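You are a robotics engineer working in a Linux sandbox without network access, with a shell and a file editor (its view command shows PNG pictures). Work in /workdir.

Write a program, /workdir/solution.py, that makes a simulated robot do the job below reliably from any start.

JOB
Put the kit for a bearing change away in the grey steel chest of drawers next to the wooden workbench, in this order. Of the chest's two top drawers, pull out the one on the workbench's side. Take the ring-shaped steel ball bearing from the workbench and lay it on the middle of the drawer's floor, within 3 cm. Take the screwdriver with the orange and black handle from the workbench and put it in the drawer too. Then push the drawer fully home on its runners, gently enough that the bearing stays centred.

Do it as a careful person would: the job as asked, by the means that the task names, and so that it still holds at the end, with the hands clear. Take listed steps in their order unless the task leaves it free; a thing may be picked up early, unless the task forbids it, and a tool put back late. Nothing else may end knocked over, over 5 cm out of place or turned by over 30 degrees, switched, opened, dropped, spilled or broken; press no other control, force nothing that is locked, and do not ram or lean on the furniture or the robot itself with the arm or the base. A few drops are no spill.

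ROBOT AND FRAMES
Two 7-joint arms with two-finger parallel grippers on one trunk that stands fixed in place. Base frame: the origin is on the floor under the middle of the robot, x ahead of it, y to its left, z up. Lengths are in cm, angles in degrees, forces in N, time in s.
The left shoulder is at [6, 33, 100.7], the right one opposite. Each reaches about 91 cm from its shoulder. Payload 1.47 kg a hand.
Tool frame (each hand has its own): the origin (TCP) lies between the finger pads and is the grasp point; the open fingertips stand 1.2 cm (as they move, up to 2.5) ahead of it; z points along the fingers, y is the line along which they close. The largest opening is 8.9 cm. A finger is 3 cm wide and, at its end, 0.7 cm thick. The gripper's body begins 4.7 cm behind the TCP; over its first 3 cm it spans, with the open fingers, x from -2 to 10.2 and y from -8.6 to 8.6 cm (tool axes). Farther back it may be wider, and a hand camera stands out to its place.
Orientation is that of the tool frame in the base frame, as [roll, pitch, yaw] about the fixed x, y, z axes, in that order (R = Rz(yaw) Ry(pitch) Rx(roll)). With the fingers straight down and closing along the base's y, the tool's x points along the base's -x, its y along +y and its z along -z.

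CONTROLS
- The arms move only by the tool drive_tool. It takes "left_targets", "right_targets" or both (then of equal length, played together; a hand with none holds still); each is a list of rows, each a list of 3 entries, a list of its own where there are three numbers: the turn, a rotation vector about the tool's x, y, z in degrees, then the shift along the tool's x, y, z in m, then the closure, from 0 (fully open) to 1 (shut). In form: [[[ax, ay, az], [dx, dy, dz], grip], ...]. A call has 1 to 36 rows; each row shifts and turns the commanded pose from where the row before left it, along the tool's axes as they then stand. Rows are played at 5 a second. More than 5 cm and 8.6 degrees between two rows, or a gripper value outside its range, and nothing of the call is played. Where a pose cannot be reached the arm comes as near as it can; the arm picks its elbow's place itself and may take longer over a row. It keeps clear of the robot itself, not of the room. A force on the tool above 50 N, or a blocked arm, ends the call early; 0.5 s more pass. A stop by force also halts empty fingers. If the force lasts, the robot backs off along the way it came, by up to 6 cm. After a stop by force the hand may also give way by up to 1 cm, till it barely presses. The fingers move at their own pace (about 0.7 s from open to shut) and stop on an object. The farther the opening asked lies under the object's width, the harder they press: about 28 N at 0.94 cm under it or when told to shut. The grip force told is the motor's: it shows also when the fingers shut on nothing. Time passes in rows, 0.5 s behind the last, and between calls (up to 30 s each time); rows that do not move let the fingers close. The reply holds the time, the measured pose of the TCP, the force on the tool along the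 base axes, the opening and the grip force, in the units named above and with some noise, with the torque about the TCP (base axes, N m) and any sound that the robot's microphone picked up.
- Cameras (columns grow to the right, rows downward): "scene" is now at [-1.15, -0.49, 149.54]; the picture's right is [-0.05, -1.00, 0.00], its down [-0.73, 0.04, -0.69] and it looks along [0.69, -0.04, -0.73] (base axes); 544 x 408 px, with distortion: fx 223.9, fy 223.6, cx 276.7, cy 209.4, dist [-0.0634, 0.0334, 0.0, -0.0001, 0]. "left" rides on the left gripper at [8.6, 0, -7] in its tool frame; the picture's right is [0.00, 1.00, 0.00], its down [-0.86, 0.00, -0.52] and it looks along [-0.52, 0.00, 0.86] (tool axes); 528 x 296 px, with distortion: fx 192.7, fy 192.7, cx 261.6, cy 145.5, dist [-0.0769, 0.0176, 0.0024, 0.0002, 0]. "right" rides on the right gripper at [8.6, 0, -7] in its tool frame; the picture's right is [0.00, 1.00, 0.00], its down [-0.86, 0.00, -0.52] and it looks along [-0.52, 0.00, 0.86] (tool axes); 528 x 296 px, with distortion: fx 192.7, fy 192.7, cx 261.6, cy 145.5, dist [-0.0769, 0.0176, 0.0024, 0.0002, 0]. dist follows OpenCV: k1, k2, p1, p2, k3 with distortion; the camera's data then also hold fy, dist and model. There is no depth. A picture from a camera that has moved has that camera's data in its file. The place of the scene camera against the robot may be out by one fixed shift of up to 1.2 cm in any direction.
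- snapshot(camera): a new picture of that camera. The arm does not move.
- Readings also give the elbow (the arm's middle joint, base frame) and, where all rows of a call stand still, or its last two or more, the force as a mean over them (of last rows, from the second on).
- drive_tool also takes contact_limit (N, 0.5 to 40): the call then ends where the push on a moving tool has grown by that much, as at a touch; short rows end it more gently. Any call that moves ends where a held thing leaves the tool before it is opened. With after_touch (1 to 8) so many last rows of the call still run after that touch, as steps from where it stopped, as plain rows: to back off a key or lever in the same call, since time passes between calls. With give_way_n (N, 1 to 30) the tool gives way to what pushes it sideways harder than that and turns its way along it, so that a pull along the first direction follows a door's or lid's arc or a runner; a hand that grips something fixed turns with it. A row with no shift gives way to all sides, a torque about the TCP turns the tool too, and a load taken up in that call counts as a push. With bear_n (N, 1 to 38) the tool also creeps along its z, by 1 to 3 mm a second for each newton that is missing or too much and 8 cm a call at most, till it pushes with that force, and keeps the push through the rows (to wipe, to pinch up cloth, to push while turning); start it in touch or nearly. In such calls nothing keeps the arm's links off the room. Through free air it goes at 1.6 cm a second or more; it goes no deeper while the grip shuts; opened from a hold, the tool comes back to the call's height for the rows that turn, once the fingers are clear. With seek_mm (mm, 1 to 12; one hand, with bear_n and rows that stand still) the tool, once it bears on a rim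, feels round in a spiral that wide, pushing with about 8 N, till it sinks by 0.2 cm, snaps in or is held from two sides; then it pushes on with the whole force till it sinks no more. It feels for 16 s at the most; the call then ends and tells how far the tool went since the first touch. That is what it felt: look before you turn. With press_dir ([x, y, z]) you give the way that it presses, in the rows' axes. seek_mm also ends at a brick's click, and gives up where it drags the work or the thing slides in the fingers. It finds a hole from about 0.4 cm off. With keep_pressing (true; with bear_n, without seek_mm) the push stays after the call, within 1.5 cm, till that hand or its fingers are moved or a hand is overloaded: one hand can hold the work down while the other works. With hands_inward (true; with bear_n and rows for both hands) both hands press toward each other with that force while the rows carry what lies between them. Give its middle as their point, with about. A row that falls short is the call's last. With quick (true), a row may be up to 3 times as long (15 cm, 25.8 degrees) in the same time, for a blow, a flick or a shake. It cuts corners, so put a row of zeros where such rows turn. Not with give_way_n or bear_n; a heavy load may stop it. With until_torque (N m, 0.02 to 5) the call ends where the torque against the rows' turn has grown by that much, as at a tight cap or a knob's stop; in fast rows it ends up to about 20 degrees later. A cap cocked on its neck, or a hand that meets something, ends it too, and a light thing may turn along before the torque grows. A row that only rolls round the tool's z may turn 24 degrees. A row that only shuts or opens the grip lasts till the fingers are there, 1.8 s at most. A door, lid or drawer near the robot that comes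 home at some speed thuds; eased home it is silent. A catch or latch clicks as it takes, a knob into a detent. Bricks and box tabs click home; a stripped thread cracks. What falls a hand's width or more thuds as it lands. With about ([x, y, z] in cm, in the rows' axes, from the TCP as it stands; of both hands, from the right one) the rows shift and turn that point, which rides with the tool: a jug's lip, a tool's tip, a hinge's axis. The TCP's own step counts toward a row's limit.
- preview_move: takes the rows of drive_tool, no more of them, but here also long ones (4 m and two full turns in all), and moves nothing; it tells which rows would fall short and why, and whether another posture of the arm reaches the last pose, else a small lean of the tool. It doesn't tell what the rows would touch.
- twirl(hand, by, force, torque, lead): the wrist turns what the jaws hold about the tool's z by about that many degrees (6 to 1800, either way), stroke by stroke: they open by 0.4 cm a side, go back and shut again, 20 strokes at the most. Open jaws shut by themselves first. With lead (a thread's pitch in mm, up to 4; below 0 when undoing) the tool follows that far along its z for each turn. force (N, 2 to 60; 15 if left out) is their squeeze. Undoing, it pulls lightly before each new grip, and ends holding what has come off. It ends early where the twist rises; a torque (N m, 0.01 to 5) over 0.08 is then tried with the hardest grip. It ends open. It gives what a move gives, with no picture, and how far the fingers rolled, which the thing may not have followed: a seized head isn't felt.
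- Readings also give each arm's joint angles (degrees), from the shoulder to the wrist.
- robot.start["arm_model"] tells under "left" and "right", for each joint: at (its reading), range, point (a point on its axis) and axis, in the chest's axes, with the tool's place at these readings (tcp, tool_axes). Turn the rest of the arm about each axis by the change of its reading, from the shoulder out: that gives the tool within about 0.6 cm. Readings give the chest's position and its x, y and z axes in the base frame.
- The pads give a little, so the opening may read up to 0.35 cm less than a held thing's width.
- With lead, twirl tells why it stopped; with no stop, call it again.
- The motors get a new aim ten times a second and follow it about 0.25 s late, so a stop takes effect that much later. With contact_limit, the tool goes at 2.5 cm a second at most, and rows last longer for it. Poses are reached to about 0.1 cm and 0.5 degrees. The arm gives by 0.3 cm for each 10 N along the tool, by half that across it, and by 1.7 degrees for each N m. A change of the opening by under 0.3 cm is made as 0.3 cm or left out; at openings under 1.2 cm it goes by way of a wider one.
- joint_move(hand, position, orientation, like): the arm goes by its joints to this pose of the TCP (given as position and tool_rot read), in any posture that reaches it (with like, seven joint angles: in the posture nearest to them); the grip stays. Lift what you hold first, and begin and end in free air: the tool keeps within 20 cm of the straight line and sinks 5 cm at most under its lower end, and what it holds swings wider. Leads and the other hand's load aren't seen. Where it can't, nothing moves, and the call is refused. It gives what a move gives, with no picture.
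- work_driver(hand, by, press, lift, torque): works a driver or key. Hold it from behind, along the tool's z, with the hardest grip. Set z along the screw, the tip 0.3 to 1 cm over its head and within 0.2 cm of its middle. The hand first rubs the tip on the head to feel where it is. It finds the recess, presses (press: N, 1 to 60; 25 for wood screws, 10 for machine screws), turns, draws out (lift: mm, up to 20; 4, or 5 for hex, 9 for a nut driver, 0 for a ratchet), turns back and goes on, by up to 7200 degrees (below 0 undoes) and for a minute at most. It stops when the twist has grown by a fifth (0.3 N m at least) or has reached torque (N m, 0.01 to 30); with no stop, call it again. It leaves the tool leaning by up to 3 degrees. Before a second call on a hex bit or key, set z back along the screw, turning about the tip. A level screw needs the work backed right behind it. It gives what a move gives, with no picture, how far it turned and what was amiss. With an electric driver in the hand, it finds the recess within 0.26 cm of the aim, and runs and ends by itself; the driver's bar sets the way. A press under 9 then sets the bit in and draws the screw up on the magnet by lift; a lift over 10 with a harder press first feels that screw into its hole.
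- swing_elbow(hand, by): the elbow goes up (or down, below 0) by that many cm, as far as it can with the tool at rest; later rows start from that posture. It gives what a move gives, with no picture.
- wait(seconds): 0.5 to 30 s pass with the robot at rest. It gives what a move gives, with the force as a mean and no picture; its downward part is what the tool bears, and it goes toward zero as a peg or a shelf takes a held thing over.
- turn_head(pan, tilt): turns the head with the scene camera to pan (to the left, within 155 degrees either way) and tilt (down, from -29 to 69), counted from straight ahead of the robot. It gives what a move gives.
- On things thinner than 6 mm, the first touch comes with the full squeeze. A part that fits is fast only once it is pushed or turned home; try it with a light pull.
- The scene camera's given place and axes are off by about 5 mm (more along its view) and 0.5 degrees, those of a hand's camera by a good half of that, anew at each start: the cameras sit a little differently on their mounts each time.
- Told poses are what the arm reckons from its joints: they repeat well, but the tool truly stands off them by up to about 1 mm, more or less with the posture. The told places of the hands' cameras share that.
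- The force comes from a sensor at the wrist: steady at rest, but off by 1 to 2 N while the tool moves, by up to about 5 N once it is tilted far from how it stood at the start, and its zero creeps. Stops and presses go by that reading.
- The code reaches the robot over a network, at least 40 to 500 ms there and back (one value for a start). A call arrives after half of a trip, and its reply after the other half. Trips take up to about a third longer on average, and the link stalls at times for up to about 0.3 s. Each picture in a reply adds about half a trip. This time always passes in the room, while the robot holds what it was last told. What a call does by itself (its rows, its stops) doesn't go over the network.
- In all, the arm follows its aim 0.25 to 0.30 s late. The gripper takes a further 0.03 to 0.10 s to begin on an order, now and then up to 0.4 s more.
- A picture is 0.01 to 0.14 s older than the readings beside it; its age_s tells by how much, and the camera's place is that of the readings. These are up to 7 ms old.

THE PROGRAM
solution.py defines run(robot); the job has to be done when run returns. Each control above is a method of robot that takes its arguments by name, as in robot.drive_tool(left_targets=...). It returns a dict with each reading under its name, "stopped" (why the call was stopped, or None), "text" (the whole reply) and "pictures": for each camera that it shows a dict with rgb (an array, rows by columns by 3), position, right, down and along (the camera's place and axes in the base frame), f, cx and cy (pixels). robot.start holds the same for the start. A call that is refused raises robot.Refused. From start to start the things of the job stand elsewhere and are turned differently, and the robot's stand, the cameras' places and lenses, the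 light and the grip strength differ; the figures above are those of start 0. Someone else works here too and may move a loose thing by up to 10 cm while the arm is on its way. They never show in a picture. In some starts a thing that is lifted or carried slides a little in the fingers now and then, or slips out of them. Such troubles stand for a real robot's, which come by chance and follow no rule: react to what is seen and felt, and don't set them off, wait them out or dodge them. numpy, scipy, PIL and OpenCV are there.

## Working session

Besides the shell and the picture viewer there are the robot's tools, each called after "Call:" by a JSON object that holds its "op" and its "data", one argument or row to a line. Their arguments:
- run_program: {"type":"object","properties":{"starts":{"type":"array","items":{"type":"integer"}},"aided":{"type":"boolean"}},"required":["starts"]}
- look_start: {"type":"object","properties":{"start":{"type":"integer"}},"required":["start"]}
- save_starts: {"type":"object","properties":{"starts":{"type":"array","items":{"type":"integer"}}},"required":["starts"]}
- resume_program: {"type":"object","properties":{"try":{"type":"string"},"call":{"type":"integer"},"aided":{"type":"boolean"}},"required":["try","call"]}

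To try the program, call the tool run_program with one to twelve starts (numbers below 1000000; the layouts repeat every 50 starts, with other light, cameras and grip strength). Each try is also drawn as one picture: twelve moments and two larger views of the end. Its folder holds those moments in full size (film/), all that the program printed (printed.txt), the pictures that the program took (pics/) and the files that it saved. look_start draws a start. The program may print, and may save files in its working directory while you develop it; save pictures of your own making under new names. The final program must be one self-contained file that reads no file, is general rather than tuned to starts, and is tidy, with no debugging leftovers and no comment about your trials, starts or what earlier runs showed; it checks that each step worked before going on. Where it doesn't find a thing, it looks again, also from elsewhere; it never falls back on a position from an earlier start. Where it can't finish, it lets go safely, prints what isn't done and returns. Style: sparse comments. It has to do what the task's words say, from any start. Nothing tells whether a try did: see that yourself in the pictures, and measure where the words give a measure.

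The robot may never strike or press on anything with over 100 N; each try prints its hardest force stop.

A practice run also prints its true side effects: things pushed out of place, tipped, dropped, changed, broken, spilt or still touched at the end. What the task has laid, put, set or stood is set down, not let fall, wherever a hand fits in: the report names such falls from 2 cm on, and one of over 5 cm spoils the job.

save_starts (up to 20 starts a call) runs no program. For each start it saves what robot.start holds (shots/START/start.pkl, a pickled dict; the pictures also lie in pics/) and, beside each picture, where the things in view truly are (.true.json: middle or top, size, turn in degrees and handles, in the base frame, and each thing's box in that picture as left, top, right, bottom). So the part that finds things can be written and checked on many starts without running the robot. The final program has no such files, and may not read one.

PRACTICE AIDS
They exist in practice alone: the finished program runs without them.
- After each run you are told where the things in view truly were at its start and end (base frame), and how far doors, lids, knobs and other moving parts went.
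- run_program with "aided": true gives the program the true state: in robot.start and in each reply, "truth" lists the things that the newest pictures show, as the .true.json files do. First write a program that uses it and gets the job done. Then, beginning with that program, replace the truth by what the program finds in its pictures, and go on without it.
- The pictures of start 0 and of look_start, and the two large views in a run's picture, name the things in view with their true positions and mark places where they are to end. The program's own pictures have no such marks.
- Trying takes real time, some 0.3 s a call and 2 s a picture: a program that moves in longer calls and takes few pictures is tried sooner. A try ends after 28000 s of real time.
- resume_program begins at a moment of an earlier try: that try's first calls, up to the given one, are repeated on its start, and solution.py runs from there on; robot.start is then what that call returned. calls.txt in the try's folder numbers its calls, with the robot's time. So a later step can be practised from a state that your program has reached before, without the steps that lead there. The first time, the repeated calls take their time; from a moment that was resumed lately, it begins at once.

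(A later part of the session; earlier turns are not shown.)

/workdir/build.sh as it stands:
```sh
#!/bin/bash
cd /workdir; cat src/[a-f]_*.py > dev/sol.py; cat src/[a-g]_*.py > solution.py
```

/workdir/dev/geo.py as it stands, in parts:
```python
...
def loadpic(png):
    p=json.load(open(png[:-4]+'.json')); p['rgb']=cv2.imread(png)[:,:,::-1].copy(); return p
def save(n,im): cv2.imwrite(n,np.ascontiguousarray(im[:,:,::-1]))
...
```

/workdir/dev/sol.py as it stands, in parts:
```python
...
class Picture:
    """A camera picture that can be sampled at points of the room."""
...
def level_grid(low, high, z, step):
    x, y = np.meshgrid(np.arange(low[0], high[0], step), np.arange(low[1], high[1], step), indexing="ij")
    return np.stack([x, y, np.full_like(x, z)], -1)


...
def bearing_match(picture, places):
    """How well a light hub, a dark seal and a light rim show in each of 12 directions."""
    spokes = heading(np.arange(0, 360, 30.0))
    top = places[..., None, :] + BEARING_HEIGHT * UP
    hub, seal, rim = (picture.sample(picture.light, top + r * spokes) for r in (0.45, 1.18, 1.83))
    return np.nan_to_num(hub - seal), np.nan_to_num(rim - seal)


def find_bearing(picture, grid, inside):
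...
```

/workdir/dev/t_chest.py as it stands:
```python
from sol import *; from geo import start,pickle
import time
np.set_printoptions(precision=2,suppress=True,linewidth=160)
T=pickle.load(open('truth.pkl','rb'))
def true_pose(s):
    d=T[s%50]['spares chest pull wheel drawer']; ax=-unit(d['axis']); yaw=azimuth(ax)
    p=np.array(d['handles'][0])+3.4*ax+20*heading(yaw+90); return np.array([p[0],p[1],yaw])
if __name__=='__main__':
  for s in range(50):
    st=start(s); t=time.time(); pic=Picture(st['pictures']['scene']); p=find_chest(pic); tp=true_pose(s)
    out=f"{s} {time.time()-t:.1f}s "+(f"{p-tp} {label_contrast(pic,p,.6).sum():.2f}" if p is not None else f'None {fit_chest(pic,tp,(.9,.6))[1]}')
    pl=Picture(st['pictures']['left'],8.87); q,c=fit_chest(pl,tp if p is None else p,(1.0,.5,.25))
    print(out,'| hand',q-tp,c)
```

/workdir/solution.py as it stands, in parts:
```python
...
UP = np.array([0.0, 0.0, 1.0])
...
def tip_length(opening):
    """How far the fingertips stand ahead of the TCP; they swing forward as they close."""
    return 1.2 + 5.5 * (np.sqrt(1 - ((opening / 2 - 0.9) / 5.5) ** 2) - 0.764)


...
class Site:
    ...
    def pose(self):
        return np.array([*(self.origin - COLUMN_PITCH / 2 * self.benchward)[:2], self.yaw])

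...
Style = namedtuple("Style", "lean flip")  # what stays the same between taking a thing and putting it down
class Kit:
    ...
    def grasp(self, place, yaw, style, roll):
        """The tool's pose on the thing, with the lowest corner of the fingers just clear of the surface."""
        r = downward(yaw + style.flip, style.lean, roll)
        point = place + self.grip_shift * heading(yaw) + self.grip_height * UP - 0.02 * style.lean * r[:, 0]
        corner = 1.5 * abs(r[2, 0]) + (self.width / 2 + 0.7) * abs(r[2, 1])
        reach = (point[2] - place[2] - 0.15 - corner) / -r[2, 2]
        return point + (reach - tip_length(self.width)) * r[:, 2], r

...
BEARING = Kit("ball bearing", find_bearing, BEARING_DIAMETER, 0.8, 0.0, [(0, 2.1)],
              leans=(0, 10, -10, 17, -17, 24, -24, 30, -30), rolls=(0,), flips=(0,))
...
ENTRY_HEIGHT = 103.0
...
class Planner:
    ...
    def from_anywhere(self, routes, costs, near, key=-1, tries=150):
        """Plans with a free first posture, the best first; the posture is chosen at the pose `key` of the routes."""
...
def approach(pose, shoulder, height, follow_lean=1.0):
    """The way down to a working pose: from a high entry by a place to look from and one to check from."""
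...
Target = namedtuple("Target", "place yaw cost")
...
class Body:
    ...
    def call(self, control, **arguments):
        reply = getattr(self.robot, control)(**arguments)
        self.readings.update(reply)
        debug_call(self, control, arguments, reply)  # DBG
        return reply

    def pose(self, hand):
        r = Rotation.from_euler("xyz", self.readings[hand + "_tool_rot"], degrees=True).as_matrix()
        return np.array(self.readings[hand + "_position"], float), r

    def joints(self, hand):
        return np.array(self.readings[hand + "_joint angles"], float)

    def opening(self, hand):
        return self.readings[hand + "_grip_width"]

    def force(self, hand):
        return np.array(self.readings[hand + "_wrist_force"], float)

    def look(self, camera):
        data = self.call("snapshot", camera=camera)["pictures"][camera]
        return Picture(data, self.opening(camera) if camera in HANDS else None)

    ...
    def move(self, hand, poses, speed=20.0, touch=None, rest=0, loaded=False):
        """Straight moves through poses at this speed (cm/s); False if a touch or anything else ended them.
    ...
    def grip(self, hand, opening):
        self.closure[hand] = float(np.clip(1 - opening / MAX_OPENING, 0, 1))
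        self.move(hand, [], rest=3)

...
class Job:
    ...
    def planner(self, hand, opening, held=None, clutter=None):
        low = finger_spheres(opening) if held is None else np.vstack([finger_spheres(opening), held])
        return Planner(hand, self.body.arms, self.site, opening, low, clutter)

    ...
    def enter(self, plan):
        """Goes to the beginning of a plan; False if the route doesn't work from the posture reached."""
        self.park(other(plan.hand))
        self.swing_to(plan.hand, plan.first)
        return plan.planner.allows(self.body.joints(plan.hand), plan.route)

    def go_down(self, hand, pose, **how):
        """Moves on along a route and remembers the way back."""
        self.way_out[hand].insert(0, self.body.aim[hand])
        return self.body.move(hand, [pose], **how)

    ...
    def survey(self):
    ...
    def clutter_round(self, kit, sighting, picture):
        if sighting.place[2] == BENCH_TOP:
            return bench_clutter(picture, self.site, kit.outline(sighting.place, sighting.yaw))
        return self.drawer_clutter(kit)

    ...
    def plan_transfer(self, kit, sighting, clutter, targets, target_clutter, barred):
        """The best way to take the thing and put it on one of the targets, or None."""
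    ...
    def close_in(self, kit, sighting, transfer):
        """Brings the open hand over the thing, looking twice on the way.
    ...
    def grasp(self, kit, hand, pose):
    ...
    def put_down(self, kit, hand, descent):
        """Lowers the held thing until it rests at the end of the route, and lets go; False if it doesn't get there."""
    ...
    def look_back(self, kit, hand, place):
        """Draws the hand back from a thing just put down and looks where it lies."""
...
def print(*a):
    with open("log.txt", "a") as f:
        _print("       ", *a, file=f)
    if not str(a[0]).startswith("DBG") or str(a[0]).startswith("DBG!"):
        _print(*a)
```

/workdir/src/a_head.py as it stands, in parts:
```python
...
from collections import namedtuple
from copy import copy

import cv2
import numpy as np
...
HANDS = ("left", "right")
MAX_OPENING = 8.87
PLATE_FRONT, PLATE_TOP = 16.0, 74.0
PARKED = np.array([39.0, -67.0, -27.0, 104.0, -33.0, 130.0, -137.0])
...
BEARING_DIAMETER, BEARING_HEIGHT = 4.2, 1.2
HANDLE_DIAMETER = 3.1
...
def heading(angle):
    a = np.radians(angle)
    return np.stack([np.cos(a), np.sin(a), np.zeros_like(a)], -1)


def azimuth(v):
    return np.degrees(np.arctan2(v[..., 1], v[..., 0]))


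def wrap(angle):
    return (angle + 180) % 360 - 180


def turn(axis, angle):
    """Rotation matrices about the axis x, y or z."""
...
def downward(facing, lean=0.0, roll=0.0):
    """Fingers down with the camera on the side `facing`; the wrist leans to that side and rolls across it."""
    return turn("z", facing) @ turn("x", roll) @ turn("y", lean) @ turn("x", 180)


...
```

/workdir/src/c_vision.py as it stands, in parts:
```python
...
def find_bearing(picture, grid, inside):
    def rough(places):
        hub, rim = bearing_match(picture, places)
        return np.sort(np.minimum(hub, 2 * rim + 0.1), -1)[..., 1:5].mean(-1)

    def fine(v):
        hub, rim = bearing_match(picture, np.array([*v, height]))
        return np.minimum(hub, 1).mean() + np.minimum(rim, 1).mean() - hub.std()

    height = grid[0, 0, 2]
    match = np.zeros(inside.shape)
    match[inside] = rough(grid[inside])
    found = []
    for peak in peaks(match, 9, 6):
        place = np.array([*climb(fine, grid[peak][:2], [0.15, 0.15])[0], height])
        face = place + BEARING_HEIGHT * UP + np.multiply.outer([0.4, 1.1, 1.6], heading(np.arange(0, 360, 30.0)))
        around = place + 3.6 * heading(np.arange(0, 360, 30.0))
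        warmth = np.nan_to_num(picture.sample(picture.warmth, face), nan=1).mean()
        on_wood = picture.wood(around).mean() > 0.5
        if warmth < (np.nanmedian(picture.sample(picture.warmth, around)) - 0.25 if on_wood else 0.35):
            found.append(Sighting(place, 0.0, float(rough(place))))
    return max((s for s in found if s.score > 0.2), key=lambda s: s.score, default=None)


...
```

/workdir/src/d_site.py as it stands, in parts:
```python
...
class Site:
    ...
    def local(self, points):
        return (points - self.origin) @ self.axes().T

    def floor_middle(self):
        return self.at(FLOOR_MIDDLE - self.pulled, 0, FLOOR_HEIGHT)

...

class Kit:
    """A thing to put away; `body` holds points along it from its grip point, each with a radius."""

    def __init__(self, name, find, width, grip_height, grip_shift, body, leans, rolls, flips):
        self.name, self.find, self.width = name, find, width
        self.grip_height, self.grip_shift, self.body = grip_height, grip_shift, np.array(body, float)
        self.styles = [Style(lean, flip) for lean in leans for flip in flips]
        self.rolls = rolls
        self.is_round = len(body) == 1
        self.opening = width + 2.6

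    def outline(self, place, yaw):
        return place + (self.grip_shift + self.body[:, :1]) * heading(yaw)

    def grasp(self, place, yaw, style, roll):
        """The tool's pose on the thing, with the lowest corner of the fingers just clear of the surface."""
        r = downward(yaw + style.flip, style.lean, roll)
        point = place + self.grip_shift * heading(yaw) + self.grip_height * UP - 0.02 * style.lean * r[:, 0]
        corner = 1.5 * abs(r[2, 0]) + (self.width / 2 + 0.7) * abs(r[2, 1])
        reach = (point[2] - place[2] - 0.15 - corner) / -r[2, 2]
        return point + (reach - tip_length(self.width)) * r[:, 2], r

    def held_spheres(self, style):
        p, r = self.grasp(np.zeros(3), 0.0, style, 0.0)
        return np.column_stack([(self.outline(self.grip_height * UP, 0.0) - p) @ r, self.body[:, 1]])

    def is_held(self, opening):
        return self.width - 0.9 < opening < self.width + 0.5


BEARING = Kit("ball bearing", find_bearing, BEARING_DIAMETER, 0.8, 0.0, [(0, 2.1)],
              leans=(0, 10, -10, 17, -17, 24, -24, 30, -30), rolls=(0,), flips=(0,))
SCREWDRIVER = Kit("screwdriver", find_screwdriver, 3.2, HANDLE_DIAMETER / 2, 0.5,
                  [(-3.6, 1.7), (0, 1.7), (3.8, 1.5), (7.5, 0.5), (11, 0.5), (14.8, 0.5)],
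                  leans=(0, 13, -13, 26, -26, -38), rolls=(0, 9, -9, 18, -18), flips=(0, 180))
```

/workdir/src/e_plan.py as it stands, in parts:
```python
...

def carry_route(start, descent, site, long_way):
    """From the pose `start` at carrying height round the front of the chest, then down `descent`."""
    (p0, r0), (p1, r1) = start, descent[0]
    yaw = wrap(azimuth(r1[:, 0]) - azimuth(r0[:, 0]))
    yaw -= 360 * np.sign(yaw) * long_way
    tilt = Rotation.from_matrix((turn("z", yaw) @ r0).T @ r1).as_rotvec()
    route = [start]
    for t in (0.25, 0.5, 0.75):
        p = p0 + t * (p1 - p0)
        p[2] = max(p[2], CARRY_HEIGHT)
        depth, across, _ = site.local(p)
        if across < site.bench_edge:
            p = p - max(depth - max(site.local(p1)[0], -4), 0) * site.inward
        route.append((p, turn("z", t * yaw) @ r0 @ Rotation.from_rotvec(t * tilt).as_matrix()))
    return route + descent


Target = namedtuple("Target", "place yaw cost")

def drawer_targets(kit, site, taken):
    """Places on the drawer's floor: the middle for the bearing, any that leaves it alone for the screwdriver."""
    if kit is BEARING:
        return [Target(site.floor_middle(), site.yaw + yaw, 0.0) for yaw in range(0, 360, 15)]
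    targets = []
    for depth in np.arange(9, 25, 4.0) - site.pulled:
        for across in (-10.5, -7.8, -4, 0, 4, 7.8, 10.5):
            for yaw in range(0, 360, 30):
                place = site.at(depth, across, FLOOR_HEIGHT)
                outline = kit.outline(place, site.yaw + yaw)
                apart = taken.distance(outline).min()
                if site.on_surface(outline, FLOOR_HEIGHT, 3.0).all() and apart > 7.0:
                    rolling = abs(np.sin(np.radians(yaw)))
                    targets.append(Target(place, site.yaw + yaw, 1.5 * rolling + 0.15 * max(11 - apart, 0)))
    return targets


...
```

```bash
cd /workdir
grep -n "turn_head\|snapshot" runs/013_start0/calls.txt | head; sed -n 30,50p runs/013_start0/calls.txt | cut -c1-160
cat > dev/x_grip.py <<'E'


def run(robot):
    np.set_printoptions(precision=2, suppress=True, linewidth=200, legacy="1.25")
    job = Job(robot)
    job.survey()
    body, site, kit = job.body, job.site, BEARING
    sighting, picture = job.sighted[kit]
    for lean in (30, -24):
        kit.styles = [Style(lean, 0)]
        clutter = job.clutter_round(kit, sighting, picture)
        targets = [Target(sighting.place, y, 0.0) for y in range(0, 360, 15)]
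        transfer = job.plan_transfer(kit, sighting, clutter, targets, clutter, [])
        if transfer is None:
            print("no plan", lean); continue
        hand = transfer.pick.hand
        job.enter(transfer.pick)
        pose, (sighting, picture) = job.close_in(kit, sighting, transfer)
        if pose is None:
            print("no pose"); continue
        job.grasp(kit, hand, pose)
        def show(tag):
            rep = body.call("snapshot", camera=hand)
            p, r = body.pose(hand)
            for t in rep["truth"]:
                if "bearing" in t["name"]:
                    print(tag, "lean", lean, "in tool", (np.array(t["centre"]) - p) @ r, "tilt", t.get("tilt"), "w", body.opening(hand), body.readings[hand + "_gripper_force"])
        show("gripped")
        p, r = pose
        for k in range(6):
            ok = body.move(hand, [(p + [0, 0, 7], r), (p + [-4, 5, 9], r), (p + [-4, -5, 9], r), (p + [0, 0, 7], r), (p + [0, 0, 3], r)], speed=12)
            show(f"round {k} {ok}")
            if not ok: break
        job.put_down(kit, hand, approach(pose, body.arms[hand].shoulder, ENTRY_HEIGHT))
        sighting, picture = job.look_back(kit, hand, pose[0])
E
cat src/[a-g]_*.py dev/x_grip.py > solution.py
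```

```text
4:4 7.3 s turn_head
6:6 8.5 s snapshot
9:9 13.7 s snapshot
32:32 56.1 s turn_head
34:34 57.3 s snapshot
39:39 66.3 s snapshot
41:41 68.3 s snapshot
52:52 91.0 s snapshot
59:59 101.8 s snapshot
61:61 104.1 s snapshot
30 52.5 s joint_move
31 54.7 s joint_move
32 56.1 s turn_head
33 57.2 s wait
34 57.3 s snapshot
35 61.0 s joint_move
36 62.5 s joint_move
37 64.9 s drive_tool
38 66.2 s drive_tool
39 66.3 s snapshot
40 68.2 s drive_tool
41 68.3 s snapshot
42 69.3 s drive_tool
43 71.4 s drive_tool
44 73.0 s drive_tool
45 74.8 s drive_tool
46 79.7 s drive_tool
47 83.1 s drive_tool
48 84.7 s drive_tool
49 86.8 s drive_tool
50 88.2 s drive_tool
```

Call:
{"op": "run_program", "data": {
  "starts": [0],
  "aided": true
}}

```text
start 0: the program ran to its end; ended at 81 s after 54 calls; force stops 0; side effects: none; picture: runs/014_start0/film.png
truly, at the start (base frame, cm): spares chest pull wheel drawer middle [64.9, 25.0, 75.2], slid to 0.0 (shut 0.0, open 33.7); ball bearing middle [40.6, -18.0, 90.6], turned 99.0 degrees; cross screwdriver middle [74.6, -31.9, 91.5], turned 144.0 degrees
truly, at the end (base frame, cm): spares chest pull wheel drawer middle [64.9, 25.0, 75.2], slid to 0.0 (shut 0.0, open 33.7); ball bearing middle [38.1, -15.2, 90.6], turned 92.0 degrees; cross screwdriver middle [74.6, -31.9, 91.5], turned 144.0 degrees; adjustable spanner middle [63.7, -50.0, 90.8], turned -5.0 degrees
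truly, parts that move: spares chest pull wheel drawer slides from 0 (shut) to 337 (open) mm: 0 at the start, 0 to 0 on the way, 0 at the end
DBG! posture [  59.  -41.  -21.  118.  -14.  100. -140.] [  39.  -67.  -27.  104.  -33.  130. -137.] [   8.  -53.  -28.  107.  -21.  117. -161.]
DBG! survey [50.46 24.63  0.  ] 0.4957377896278769 -24.0 30.5 {'ball bearing': Sighting(place=array([ 41.38, -18.97,  90.  ]), yaw=0.0, score=0.707156777381897), 'screwdriver': Sighting(place=array([ 80.27, -36.17,  90.  ]), yaw=144.55384937985616, score=0.6674022539745266)}
DBG! front [49.82 24.77  0.  ] 0.22612399623183416
DBG! look ball bearing 1 Sighting(place=array([ 40.41, -18.15,  90.  ]), yaw=0.0, score=0.8402045965194702)
DBG! look ball bearing 2 Sighting(place=array([ 40.4 , -18.14,  90.  ]), yaw=0.0, score=0.823398232460022)
DBG! grip 4.15 [-1.2 -0.2 -0.5]
gripped lean 30 in tool [0.64 0.05 2.32] tilt 0 w 4.15 27.9
round 0 False lean 30 in tool [ 4.05  0.67 10.81] tilt 0 w 0.0 16.4
DBG! placed Sighting(place=array([ 37.75, -15.04,  90.  ]), yaw=0.0, score=0.8731633424758911) [73.02 24.86 69.4 ]
DBG! look ball bearing 1 Sighting(place=array([ 37.85, -15.26,  90.  ]), yaw=0.0, score=0.29316067695617676)
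DBG! look ball bearing 2 Sighting(place=array([ 37.62, -15.15,  90.  ]), yaw=0.0, score=0.21147143840789795)
DBG! grip 4.15 [0.1 0.4 0.7]
gripped lean -24 in tool [-0.87  0.05  2.11] tilt 0 w 4.15 27.8
round 0 True lean -24 in tool [-0.95  0.07  2.17] tilt 0 w 4.15 27.9
round 1 True lean -24 in tool [-0.87  0.01  2.12] tilt 0 w 4.15 28.0
round 2 True lean -24 in tool [-0.94  0.03  2.34] tilt 1 w 4.11 28.0
round 3 True lean -24 in tool [-1.05  0.02  2.31] tilt 1 w 4.11 28.0
round 4 True lean -24 in tool [-1.06  0.05  2.39] tilt 1 w 4.11 27.8
round 5 True lean -24 in tool [-0.97  0.07  2.37] tilt 1 w 4.11 28.3
DBG! set [ 0.12 -0.18  0.2 ] 4.11 [0.  0.5 0.8]
DBG! placed Sighting(place=array([ 37.95, -15.38,  90.  ]), yaw=0.0, score=0.2873653173446655) [73.02 24.86 69.4 ]
```

```bash
cd /workdir && ls runs/014_start0/pics | grep png | tr '\n' ' '; grep -n -B1 -A6 "DBG! grip" runs/014_start0/log.txt | cut -c1-260 | head -40
python3 - <<'E'
from PIL import Image
import glob
fs=sorted(glob.glob('/workdir/runs/014_start0/pics/*.png'))
fs=[f for f in fs if 'scene' not in f and '000_' not in f]
print(fs)
ims=[Image.open(f).crop((132,120,396,296)).resize((792,528),Image.LANCZOS) for f in (fs[3],fs[8])]
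W=Image.new('RGB',(1584,528))
for i,m in enumerate(ims): W.paste(m,(792*i,0))
W.save('/workdir/dev/held.png')
E
```

```text
000_left.png 000_right.png 000_scene.png 007_scene.png 010_left.png 016_left.png 019_left.png 024_left.png 026_left.png 030_left.png 037_left.png 040_left.png 044_left.png 047_left.png 050_left.png 052_left.png 055_left.png 057_left.png 060_left.png 066_left.png 26- 19 t  26.4 drive_tool l at [ 39.95 -17.84  92.93] q [  66   15   -8  115  -28   26 -129] F [-1.2 -0.2 -0.5] w 4.15
27:        DBG! grip 4.15 [-1.2 -0.2 -0.5]
28- 20 t   0.0 snapshot {'camera': 'left'} TRUTH [('ball bearing', [40.5, -18.1, 90.6], 98.0, 0), (' screwdriver', [74.6, -31.9, 91.5], 144.0, 0)]
29-        gripped lean 30 in tool [0.64 0.05 2.32] tilt 0 w 4.15 27.9
30- 21 t  28.6 drive_tool l at [ 35.92 -14.44 101.99] q [  66   -1   -4  119  -25   39 -131] F [-1.1  0.  -0.5] w 0.0 STOP stopped in row 7 (left hand): the held thing left the tool; the commanded pose is now the measured one || heard: thud | stopped in row 7 
31- 22 t   0.0 snapshot {'camera': 'left'} TRUTH [('ball bearing', [37.9, -14.8, 90.6], 90.0, 0), (' screwdriver', [74.6, -31.9, 91.5], 144.0, 0)]
32-        round 0 False lean 30 in tool [ 4.05  0.67 10.81] tilt 0 w 0.0 16.4
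33- 23 t  33.2 drive_tool l at [ 39.97 -17.84  94.18] q [  63   14   -5  114  -28   28 -129] F [-1.1 -0.1 -0.6] w 0.0
--
50- 36 t  50.1 drive_tool l at [ 37.97 -15.03  92.88] q [  28   34   27   82    8   77 -115] F [0.1 0.4 0.7] w 4.15
51:        DBG! grip 4.15 [0.1 0.4 0.7]
52- 37 t   0.0 snapshot {'camera': 'left'} TRUTH [('ball bearing', [37.9, -15.0, 90.6], 91.0, 0), (' screwdriver', [74.6, -31.9, 91.5], 144.0, 0)]
53-        gripped lean -24 in tool [-0.87  0.05  2.11] tilt 0 w 4.15 27.8
54- 38 t  54.2 drive_tool l at [ 38.03 -15.06  95.97] q [  27   33   29   78    7   81 -113] F [-0.1  0.4  0. ] w 4.15
55- 39 t   0.0 snapshot {'camera': 'left'} TRUTH [('ball bearing', [38.0, -15.0, 93.6], 91.0, 0), (' screwdriver', [74.6, -31.9, 91.5], 144.0, 0)]
56-        round 0 True lean -24 in tool [-0.95  0.07  2.17] tilt 0 w 4.15 27.9
57- 40 t  58.0 drive_tool l at [ 38.06 -15.09  95.89] q [  26   33   31   78    6   81 -112] F [ 0.3  0.4 -0.1] w 4.15
['/workdir/runs/014_start0/pics/010_left.png', '/workdir/runs/014_start0/pics/016_left.png', '/workdir/runs/014_start0/pics/019_left.png', '/workdir/runs/014_start0/pics/024_left.png', '/workdir/runs/014_start0/pics/026_left.png', '/workdir/runs/014_start0/pics/030_left.png', '/workdir/runs/014_start0/pics/037_left.png', '/workdir/runs/014_start0/pics/040_left.png', '/workdir/runs/014_start0/pics/044_left.png', '/workdir/runs/014_start0/pics/047_left.png', '/workdir/runs/014_start0/pics/050_left.png', '/workdir/runs/014_start0/pics/052_left.png', '/workdir/runs/014_start0/pics/055_left.png', '/workdir/runs/014_start0/pics/057_left.png', '/workdir/runs/014_start0/pics/060_left.png', '/workdir/runs/014_start0/pics/066_left.png']
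```

View /workdir/dev/held.png

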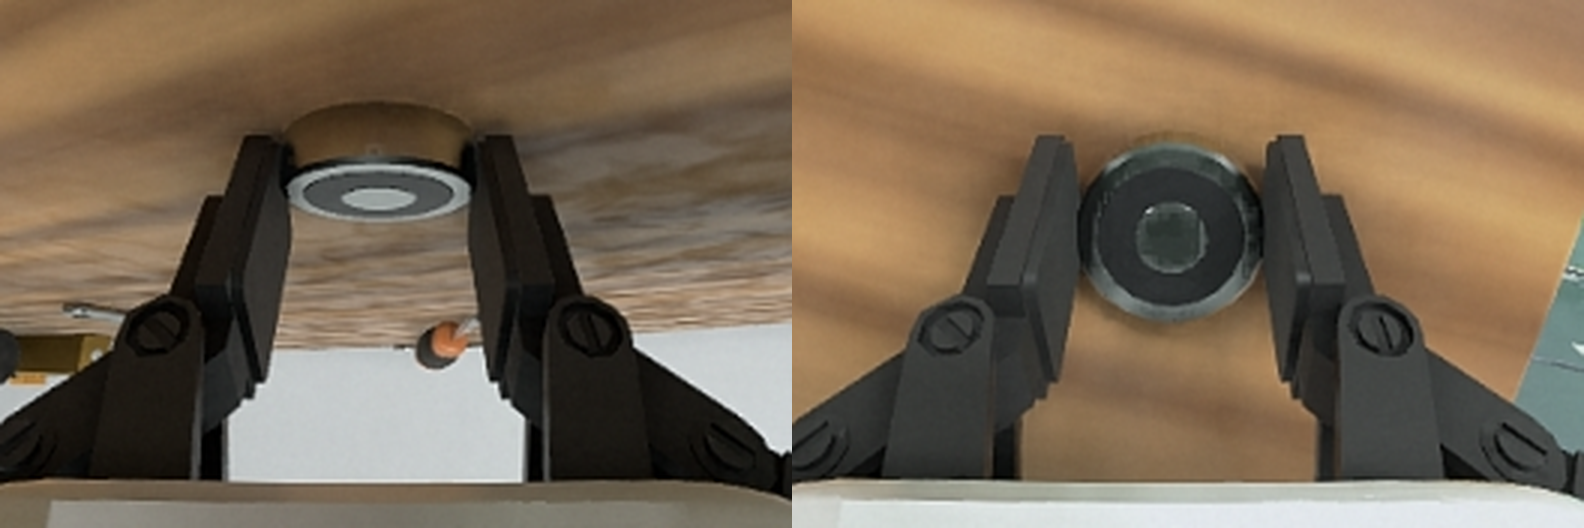

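```bash
cd /workdir && cat > dev/x_touch.py <<'E'


def run(robot):
    np.set_printoptions(precision=2, suppress=True, linewidth=200, legacy="1.25")
    job = Job(robot)
    job.survey()
    body, site, kit = job.body, job.site, BEARING
    sighting, picture = job.sighted[kit]
    spot = np.array([48.0, -24.0, 90.0])
    hand = "right"
    for width in (4.2, 3.2):
      for lean in (0, 10, 20, 30, -10, -20, -30):
        if width < 4 and lean not in (0, 20, -20): continue
        routes = [approach(kit.grasp(spot, yaw, Style(lean, 0), 0), body.arms[hand].shoulder, ENTRY_HEIGHT) for yaw in range(0, 360, 30)]
        plans = job.planner(hand, 4.2).from_anywhere(routes, np.zeros(len(routes)), body.joints(hand))
        if not plans: print("none", lean); continue
        plan = plans[0]
        job.enter(plan)
        body.grip(hand, width)
        job.go_down(hand, plan.route[2])
        p, r = plan.route[3]
        body.move(hand, [(p + 0.6 * UP, r)], speed=5, rest=2)
        f0 = body.force(hand)
        body.move(hand, [(p - 1.0 * UP, r)], speed=0.6, touch=2)
        body.move(hand, [], rest=3, loaded=True)
        q, rr = body.pose(hand)
        w = body.opening(hand)
        h = q[2] - 90
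        print("lean", lean, "w", w, "tcp above", round(h, 2), "dF", body.force(hand) - f0, "tip model", round(tip_length(w) * -rr[2, 2], 2), "corner x", round((h - tip_length(w) * -rr[2, 2]) / max(abs(rr[2, 0]), 1e-2), 2))
        body.move(hand, [plan.route[2]])
E
cat src/[a-g]_*.py dev/x_touch.py > solution.py
```

```text
(no output)
```

Call:
{"op": "run_program", "data": {
  "starts": [0],
  "aided": true
}}

```text
start 0: the program ran to its end; ended at 126 s after 91 calls; force stops 0; side effects: none; picture: runs/015_start0/film.png
truly, at the start (base frame, cm): spares chest pull wheel drawer middle [64.9, 25.0, 75.2], slid to 0.0 (shut 0.0, open 33.7); ball bearing middle [40.6, -18.0, 90.6], turned 99.0 degrees; cross screwdriver middle [74.6, -31.9, 91.5], turned 144.0 degrees
truly, at the end (base frame, cm): spares chest pull wheel drawer middle [64.9, 25.0, 75.2], slid to 0.0 (shut 0.0, open 33.7); ball bearing middle [40.6, -18.0, 90.6], turned 99.0 degrees; cross screwdriver middle [74.6, -31.9, 91.5], turned 144.0 degrees; adjustable spanner middle [63.7, -50.0, 90.8], turned -5.0 degrees; hex key middle [50.0, -65.0, 90.2], turned -70.0 degrees
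truly, parts that move: spares chest pull wheel drawer slides from 0 (shut) to 337 (open) mm: 0 at the start, 0 to 0 on the way, 0 at the end
DBG! posture [  59.  -41.  -21.  118.  -14.  100. -140.] [  39.  -67.  -27.  104.  -33.  130. -137.] [   8.  -53.  -28.  107.  -21.  117. -161.]
DBG! survey [50.46 24.63  0.  ] 0.4954313388546279 -24.0 30.5 {'ball bearing': Sighting(place=array([ 41.38, -18.97,  90.  ]), yaw=0.0, score=0.7067748308181763), 'screwdriver': Sighting(place=array([ 80.27, -36.17,  90.  ]), yaw=144.58767457983487, score=0.6660952481855451)}
DBG! front [49.92 24.75  0.  ] 0.34261905654587954
lean 0 w 4.25 tcp above 2.37 dF [-0.1 -0.3  0.8] tip model 2.36 corner x 1.02
lean 10 w 4.25 tcp above 2.62 dF [-0.2 -0.1  0.4] tip model 2.32 corner x 1.72
lean 20 w 4.25 tcp above 2.72 dF [ 0.1 -0.1  0.1] tip model 2.22 corner x 1.47
lean 30 w 4.25 tcp above 2.8 dF [-0.1  0.5  0.2] tip model 2.05 corner x 1.51
lean -10 w 4.25 tcp above 2.63 dF [-0.5 -0.4  0.3] tip model 2.32 corner x 1.75
lean -20 w 4.25 tcp above 2.76 dF [-0.3 -0.1  0.3] tip model 2.22 corner x 1.58
lean -30 w 4.25 tcp above 2.81 dF [-0.2  0.4  0.4] tip model 2.04 corner x 1.53
lean 0 w 3.23 tcp above 2.47 dF [-0.2  0.3  0.5] tip model 2.45 corner x 1.87
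lean 20 w 3.23 tcp above 2.83 dF [ 0.3 -0.2  0.5] tip model 2.3 corner x 1.54
lean -20 w 3.23 tcp above 2.83 dF [0.2 0.3 0.1] tip model 2.31 corner x 1.55
```

```bash
cd /workdir
python3 - <<'E'
from PIL import Image
fs=['014_start0/pics/030_left','014_start0/pics/037_left','014_start0/pics/040_left','013_start12/pics/077_left','013_start12/pics/079_left','013_start12/pics/221_left']
W=Image.new('RGB',(1584,1184//2*1+0))
W=Image.new('RGB',(1584,592))
for i,f in enumerate(fs):
    W.paste(Image.open('/workdir/runs/'+f+'.png'),(528*(i%3),296*(i//3)))
W.save('/workdir/dev/low.png')
E
cat dev/geo.py | head -60; cat dev/t_things.py
```

```text
import numpy as np, cv2, pickle, json
from scipy.spatial.transform import Rotation as Rot
class Cam:
    def __init__(s,p):
        s.rgb=p.get('rgb'); s.o=np.array(p['position'],float)
        s.R=np.array([p['right'],p['down'],p['along']],float)
        s.K=np.array([[p['f'],0,p['cx']],[0,p.get('fy',p['f']),p['cy']],[0,0,1]]); s.d=np.array(p.get('dist',[0]*5),float)
    def project(s,P):
        P=np.asarray(P,float); c=(P-s.o)@s.R.T
        z=np.maximum(c[...,2],1e-3); x=c[...,0]/z; y=c[...,1]/z; r2=x*x+y*y
        k1,k2,p1,p2,k3=s.d; g=1+r2*(k1+r2*(k2+r2*k3))
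        u=x*g+2*p1*x*y+p2*(r2+2*x*x); v=y*g+p1*(r2+2*y*y)+2*p2*x*y
        out=np.stack([u*s.K[0,0]+s.K[0,2],v*s.K[1,1]+s.K[1,2]],-1)
        out[(c[...,2]<1)|(r2>4)]=-1e4
        return out
    def ray(s,uv):
        n=cv2.undistortPointsIter(np.array(uv,float).reshape(-1,1,2),s.K,s.d,None,None,(3,50,1e-9)).reshape(-1,2)
        d=np.c_[n,np.ones(len(n))]@s.R
        return d/np.linalg.norm(d,axis=1,keepdims=True)
    def plane(s,uv,ax,val):
        d=s.ray(uv); return s.o+d*((val-s.o[ax])/d[:,ax])[:,None]
    def ortho(s,o,a,b,na,nb,res):
        i,j=np.mgrid[0:int(nb/res),0:int(na/res)]
        P=np.array(o,float)+j[...,None]*res*np.array(a,float)+i[...,None]*res*np.array(b,float)
        m=s.project(P).astype(np.float32)
        return cv2.remap(s.rgb,m[...,0],m[...,1],cv2.INTER_CUBIC)
def start(s): return pickle.load(open(f'/workdir/shots/{s}/start.pkl','rb'))
def loadpic(png):
    p=json.load(open(png[:-4]+'.json')); p['rgb']=cv2.imread(png)[:,:,::-1].copy(); return p
def save(n,im): cv2.imwrite(n,np.ascontiguousarray(im[:,:,::-1]))
def grid(im,res,a0,da,b0,db,step=5):
    im=im.copy(); H,W=im.shape[:2]
    for v in range(-200,200,step):
        j=int(round((v-a0)*da/res)); i=int(round((v-b0)*db/res))
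        if 0<=j<W:
            im[::6,j]=(255,255,0); cv2.putText(im,str(v),(j+1,10),0,0.33,(255,0,255),1)
        if 0<=i<H:
            im[i,::6]=(255,255,0); cv2.putText(im,str(v),(0,i-1),0,0.33,(255,0,255),1)
    return im
from sol import *; from geo import start,pickle,json
import time,sys
np.set_printoptions(precision=1,suppress=True,linewidth=160)
T=pickle.load(open('truth.pkl','rb'))
from t_chest import true_pose
for s in range(50):
    st=start(s); out=f'{s:2d}'; tp=true_pose(s); ax=heading(tp[2]); lf=heading(tp[2]+90); t=time.time()
    for cam in('scene','right'):
        pic=Picture(st['pictures'][cam],None if cam=='scene' else 8.87)
        g=level_grid((15,-90),(110,30),90,0.3); a=(g-[tp[0],tp[1],0])@ax; l=(g-[tp[0],tp[1],0])@lf
        inside=(a>-28)&(a<50)&(l<-46)&(np.linalg.norm(g-[6,-33,100],axis=-1)<95)
        b=find_bearing(pic,g,inside); w=find_screwdriver(pic,g,inside)
        tb=T[s]['ball bearing']['centre']; tw=T[s]['cross screwdriver']
        out+=' | B '+(f"{np.linalg.norm(b.place[:2]-tb[:2]):4.1f} {b.score:.2f}" if b else '---------')
        out+=' S '+(f"{np.linalg.norm(w.place[:2]-tw['handles'][0][:2]):4.1f} {wrap(w.yaw-tw['yaw']):4.0f} {w.score:.2f}" if w else '--------------')
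    print(out,f'{time.time()-t:.1f}s')
```

View /workdir/dev/low.png

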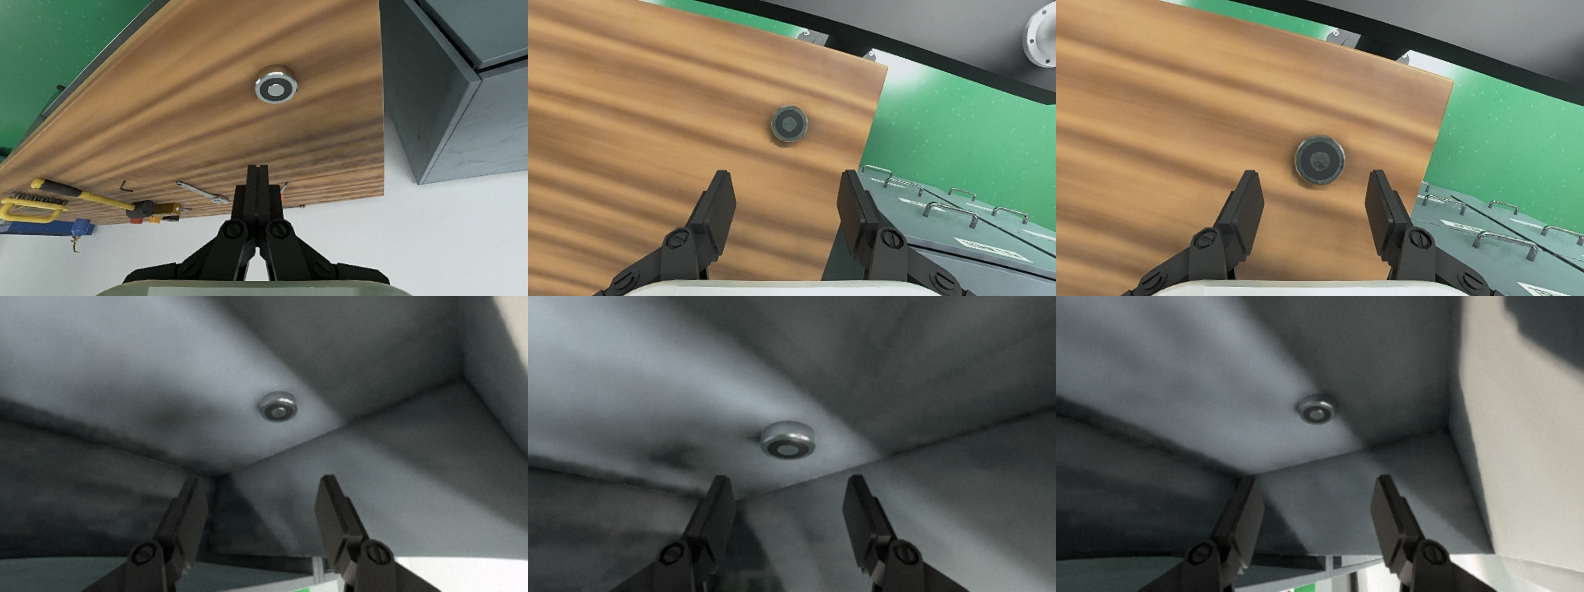

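```bash
cd /workdir && grep -h -o "heard: [a-z ]*" runs/013_start*/log.txt | sort | uniq -c; grep -n "heard" runs/013_start0/log.txt | cut -c1-200; sed -n 7,12p runs/013_start22/printed.txt | cut -c1-200
python3 - <<'E'
import re
def sub(path, old, new):
    s=open(path).read()
    assert s.count(old)==1,(path,old[:60],s.count(old))
    open(path,'w').write(s.replace(old,new))
sub('src/a_head.py','from copy import copy\n','from copy import copy\nfrom itertools import chain\n')
sub('src/c_vision.py','''    return max((s for s in found if s.score > 0.2), key=lambda s: s.score, default=None)
''','''    # From close above, the polished faces mirror the dark gripper.
    return max((s for s in found if s.score > (0.12 if np.linalg.norm(s.place - picture.eye) < 25 else 0.2)),
               key=lambda s: s.score, default=None)
''')
s=open('src/d_site.py').read()
i=s.index('class Kit:')
s=s[:i]+'''class Kit:
    """A thing to put away; `body` holds points along it from its grip point, each with a radius."""

    def __init__(self, name, find, width, grip_height, grip_shift, corner_shift, body, leans, rolls, flips):
        self.name, self.find, self.width = name, find, width
        self.grip_height, self.grip_shift, self.corner_shift = grip_height, grip_shift, corner_shift
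        self.body = np.array(body, float)
        self.styles = [Style(lean, flip) for lean in leans for flip in flips]
        self.rolls = rolls
        self.is_round = len(body) == 1
        self.opening = width + 2.6

    def outline(self, place, yaw):
        return place + (self.grip_shift + self.body[:, :1]) * heading(yaw)

    def grasp(self, place, yaw, style, roll):
        """The tool's pose with the fingers down on the surface; leaning ones take a flat thing at their low corner."""
        r = downward(yaw + style.flip, style.lean, roll)
        point = place + self.grip_shift * heading(yaw) + self.grip_height * UP
        point = point - self.corner_shift * np.clip(style.lean / 14, -1, 1) * r[:, 0]
        corner = FINGER_WIDTH / 2 * abs(r[2, 0]) + (self.width / 2 + FINGER_THICKNESS) * abs(r[2, 1])
        reach = (point[2] - place[2] - corner) / -r[2, 2]
        return point + (reach - tip_length(self.width)) * r[:, 2], r

    def held_spheres(self, style):
        p, r = self.grasp(np.zeros(3), 0.0, style, 0.0)
        return np.column_stack([(self.outline(self.grip_height * UP, 0.0) - p) @ r, self.body[:, 1]])

    def is_held(self, opening):
        return self.width - 0.9 < opening < self.width + 0.5


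BEARING = Kit("ball bearing", find_bearing, BEARING_DIAMETER, grip_height=0.8, grip_shift=0.0, corner_shift=0.75,
              body=[(0, 2.1)], leans=(0, 10, -10, 17, -17, 24, -24, 30, -30), rolls=(0,), flips=(0,))
SCREWDRIVER = Kit("screwdriver", find_screwdriver, 3.2, grip_height=HANDLE_DIAMETER / 2, grip_shift=0.5,
                  corner_shift=0.0, body=[(-3.6, 1.7), (0, 1.7), (3.8, 1.5), (7.5, 0.5), (11, 0.5), (14.8, 0.5)],
                  leans=(0, 13, -13, 26, -26, -38), rolls=(0, 9, -9, 18, -18), flips=(0, 180))


'''
open('src/d_site.py','w').write(s)
sub('src/a_head.py','MAX_OPENING = 8.87\n','MAX_OPENING, FINGER_WIDTH, FINGER_THICKNESS = 8.87, 3.0, 0.7\n')
s=open('src/e_plan.py').read()
i=s.index('def carry_route'); j=s.index('Target = ')
s=s[:i]+'''def crossing(start, end, site, long_way=False):
    """A level route that keeps in front of the chest; the tool turns the short or the long way round."""
    (p0, r0), (p1, r1) = start, end
    yaw = wrap(azimuth(r1[:, 0]) - azimuth(r0[:, 0]))
    yaw -= 360 * np.sign(yaw) * long_way
    tilt = Rotation.from_matrix((turn("z", yaw) @ r0).T @ r1).as_rotvec()
    route = [start]
    for t in (0.25, 0.5, 0.75):
        p = p0 + t * (p1 - p0)
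        depth, across, _ = site.local(p)
        if across < site.bench_edge:
            p = p - max(depth - max(site.local(p1)[0], -4), 0) * site.inward
        route.append((p, turn("z", t * yaw) @ r0 @ Rotation.from_rotvec(t * tilt).as_matrix()))
    return route + [end]


def effort(route):
    return sum(0.01 * np.linalg.norm(b[0] - a[0]) + 0.15 * Rotation.from_matrix(a[1].T @ b[1]).magnitude()
               for a, b in zip(route, route[1:]))


'''+s[j:]
open('src/e_plan.py','w').write(s)
sub('src/e_plan.py','''        return [Target(site.floor_middle(), site.yaw + yaw, 0.0) for yaw in range(0, 360, 15)]
''','''        return [Target(site.floor_middle() - short * site.inward, site.yaw + yaw, 0.6 * short)
                for short in (0.0, 0.8) for yaw in range(0, 360, 15)]
''')
E
```

```text
      7 heard: thud 
DBG! plan ball bearing left Style(lean=-10, flip=0) -0.6 -0.6
DBG! look ball bearing 1 Sighting(place=array([ 54.49, -19.1 ,  90.  ]), yaw=0.0, score=0.39024269580841064)
DBG! look ball bearing 2 None
DBG! posture [  49.  -33.  -30.   92.  -14.  112. -100.] [  39.  -67.  -27.  104.  -33.  130. -137.] [   8.  -53.  -28.  107.  -22.  116. -161.]
DBG! search ball bearing Sighting(place=array([ 54.87, -19.64,  90.  ]), yaw=0.0, score=0.8401497602462769)
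DBG! plan ball bearing left Style(lean=10, flip=0) -0.6 -0.7
```

```bash
cd /workdir && ./build.sh && ls runs/013_start22/pics/*.png | tr '\n' ' ' | sed 's#runs/013_start22/pics/##g'; cat > dev/t_one.py <<'E'
import sys
from sol import *; from geo import loadpic
import sol
f=sys.argv[1]; near=np.array([float(v) for v in sys.argv[2:5]])
pic=Picture(loadpic(f),6.8)
hub,rim=bearing_match(pic,near)
np.set_printoptions(precision=2,suppress=True,linewidth=160)
print(hub,rim)
g=level_grid(near-16,near+16,near[2],0.2)
print(find_bearing(pic,g,np.ones(g.shape[:2],bool)))
E
grep -n "snapshot" runs/013_start22/log.txt | sed -n 4,6p | cut -c1-200
```

```text
000_left.png 000_right.png 000_scene.png 007_scene.png 013_left.png 045_scene.png 053_left.png 055_left.png 064_scene.png 072_left.png 074_left.png 088_left.png 101_right.png 103_right.png 120_scene.png 123_scene.png 126_scene.png 129_scene.png 132_scene.png 135_scene.png 138_scene.png 142_left.png 150_left.png 153_left.png 170_scene.png 173_scene.png 176_scene.png 179_scene.png 182_scene.png 185_scene.png 188_scene.png 192_left.png 201_left.png 203_left.png 218_scene.png 221_scene.png 224_scene.png 227_scene.png 230_scene.png 233_scene.png 236_scene.png 240_left.png 248_left.png 250_left.png 262_left.png 309_scene.png 57: 41 t   0.0 snapshot {'camera': 'left'} TRUTH [('ball bearing', [54.3, -18.8, 90.6], 105.0, 0), (' screwdriver', [63.1, -28.7, 91.5], 180.0, 0)]
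60: 43 t   0.0 snapshot {'camera': 'left'} TRUTH [('ball bearing', [54.3, -18.8, 90.6], 105.0, 0), (' screwdriver', [63.1, -28.7, 91.5], 180.0, 0)]
70: 50 t   0.0 snapshot {'camera': 'scene'} TRUTH [('ball bearing', [54.3, -18.8, 90.6], 105.0, 0), (' screwdriver', [63.1, -28.7, 91.5], 180.0, 0)]
```

```bash
cd /workdir/dev && python3 t_one.py ../runs/013_start22/pics/055_left.png 54.49 -19.1 90; python3 -c "
from PIL import Image
a=Image.open('../runs/013_start22/pics/055_left.png').crop((132,80,396,228)).resize((792,444),Image.LANCZOS)
b=Image.open('../runs/013_start22/pics/053_left.png').crop((132,60,396,208)).resize((792,444),Image.LANCZOS)
W=Image.new('RGB',(1584,444));W.paste(a,(0,0));W.paste(b,(792,0));W.save('low.png')"
```

```text
[0.32 0.27 0.19 0.16 0.15 0.17 0.1  0.14 0.22 0.34 0.47 0.41] [0.84 0.24 0.29 0.4  0.16 0.38 0.51 0.5  0.31 0.83 0.98 1.03]
Sighting(place=array([ 54.54, -19.04,  90.  ]), yaw=0.0, score=0.1665806770324707)
```

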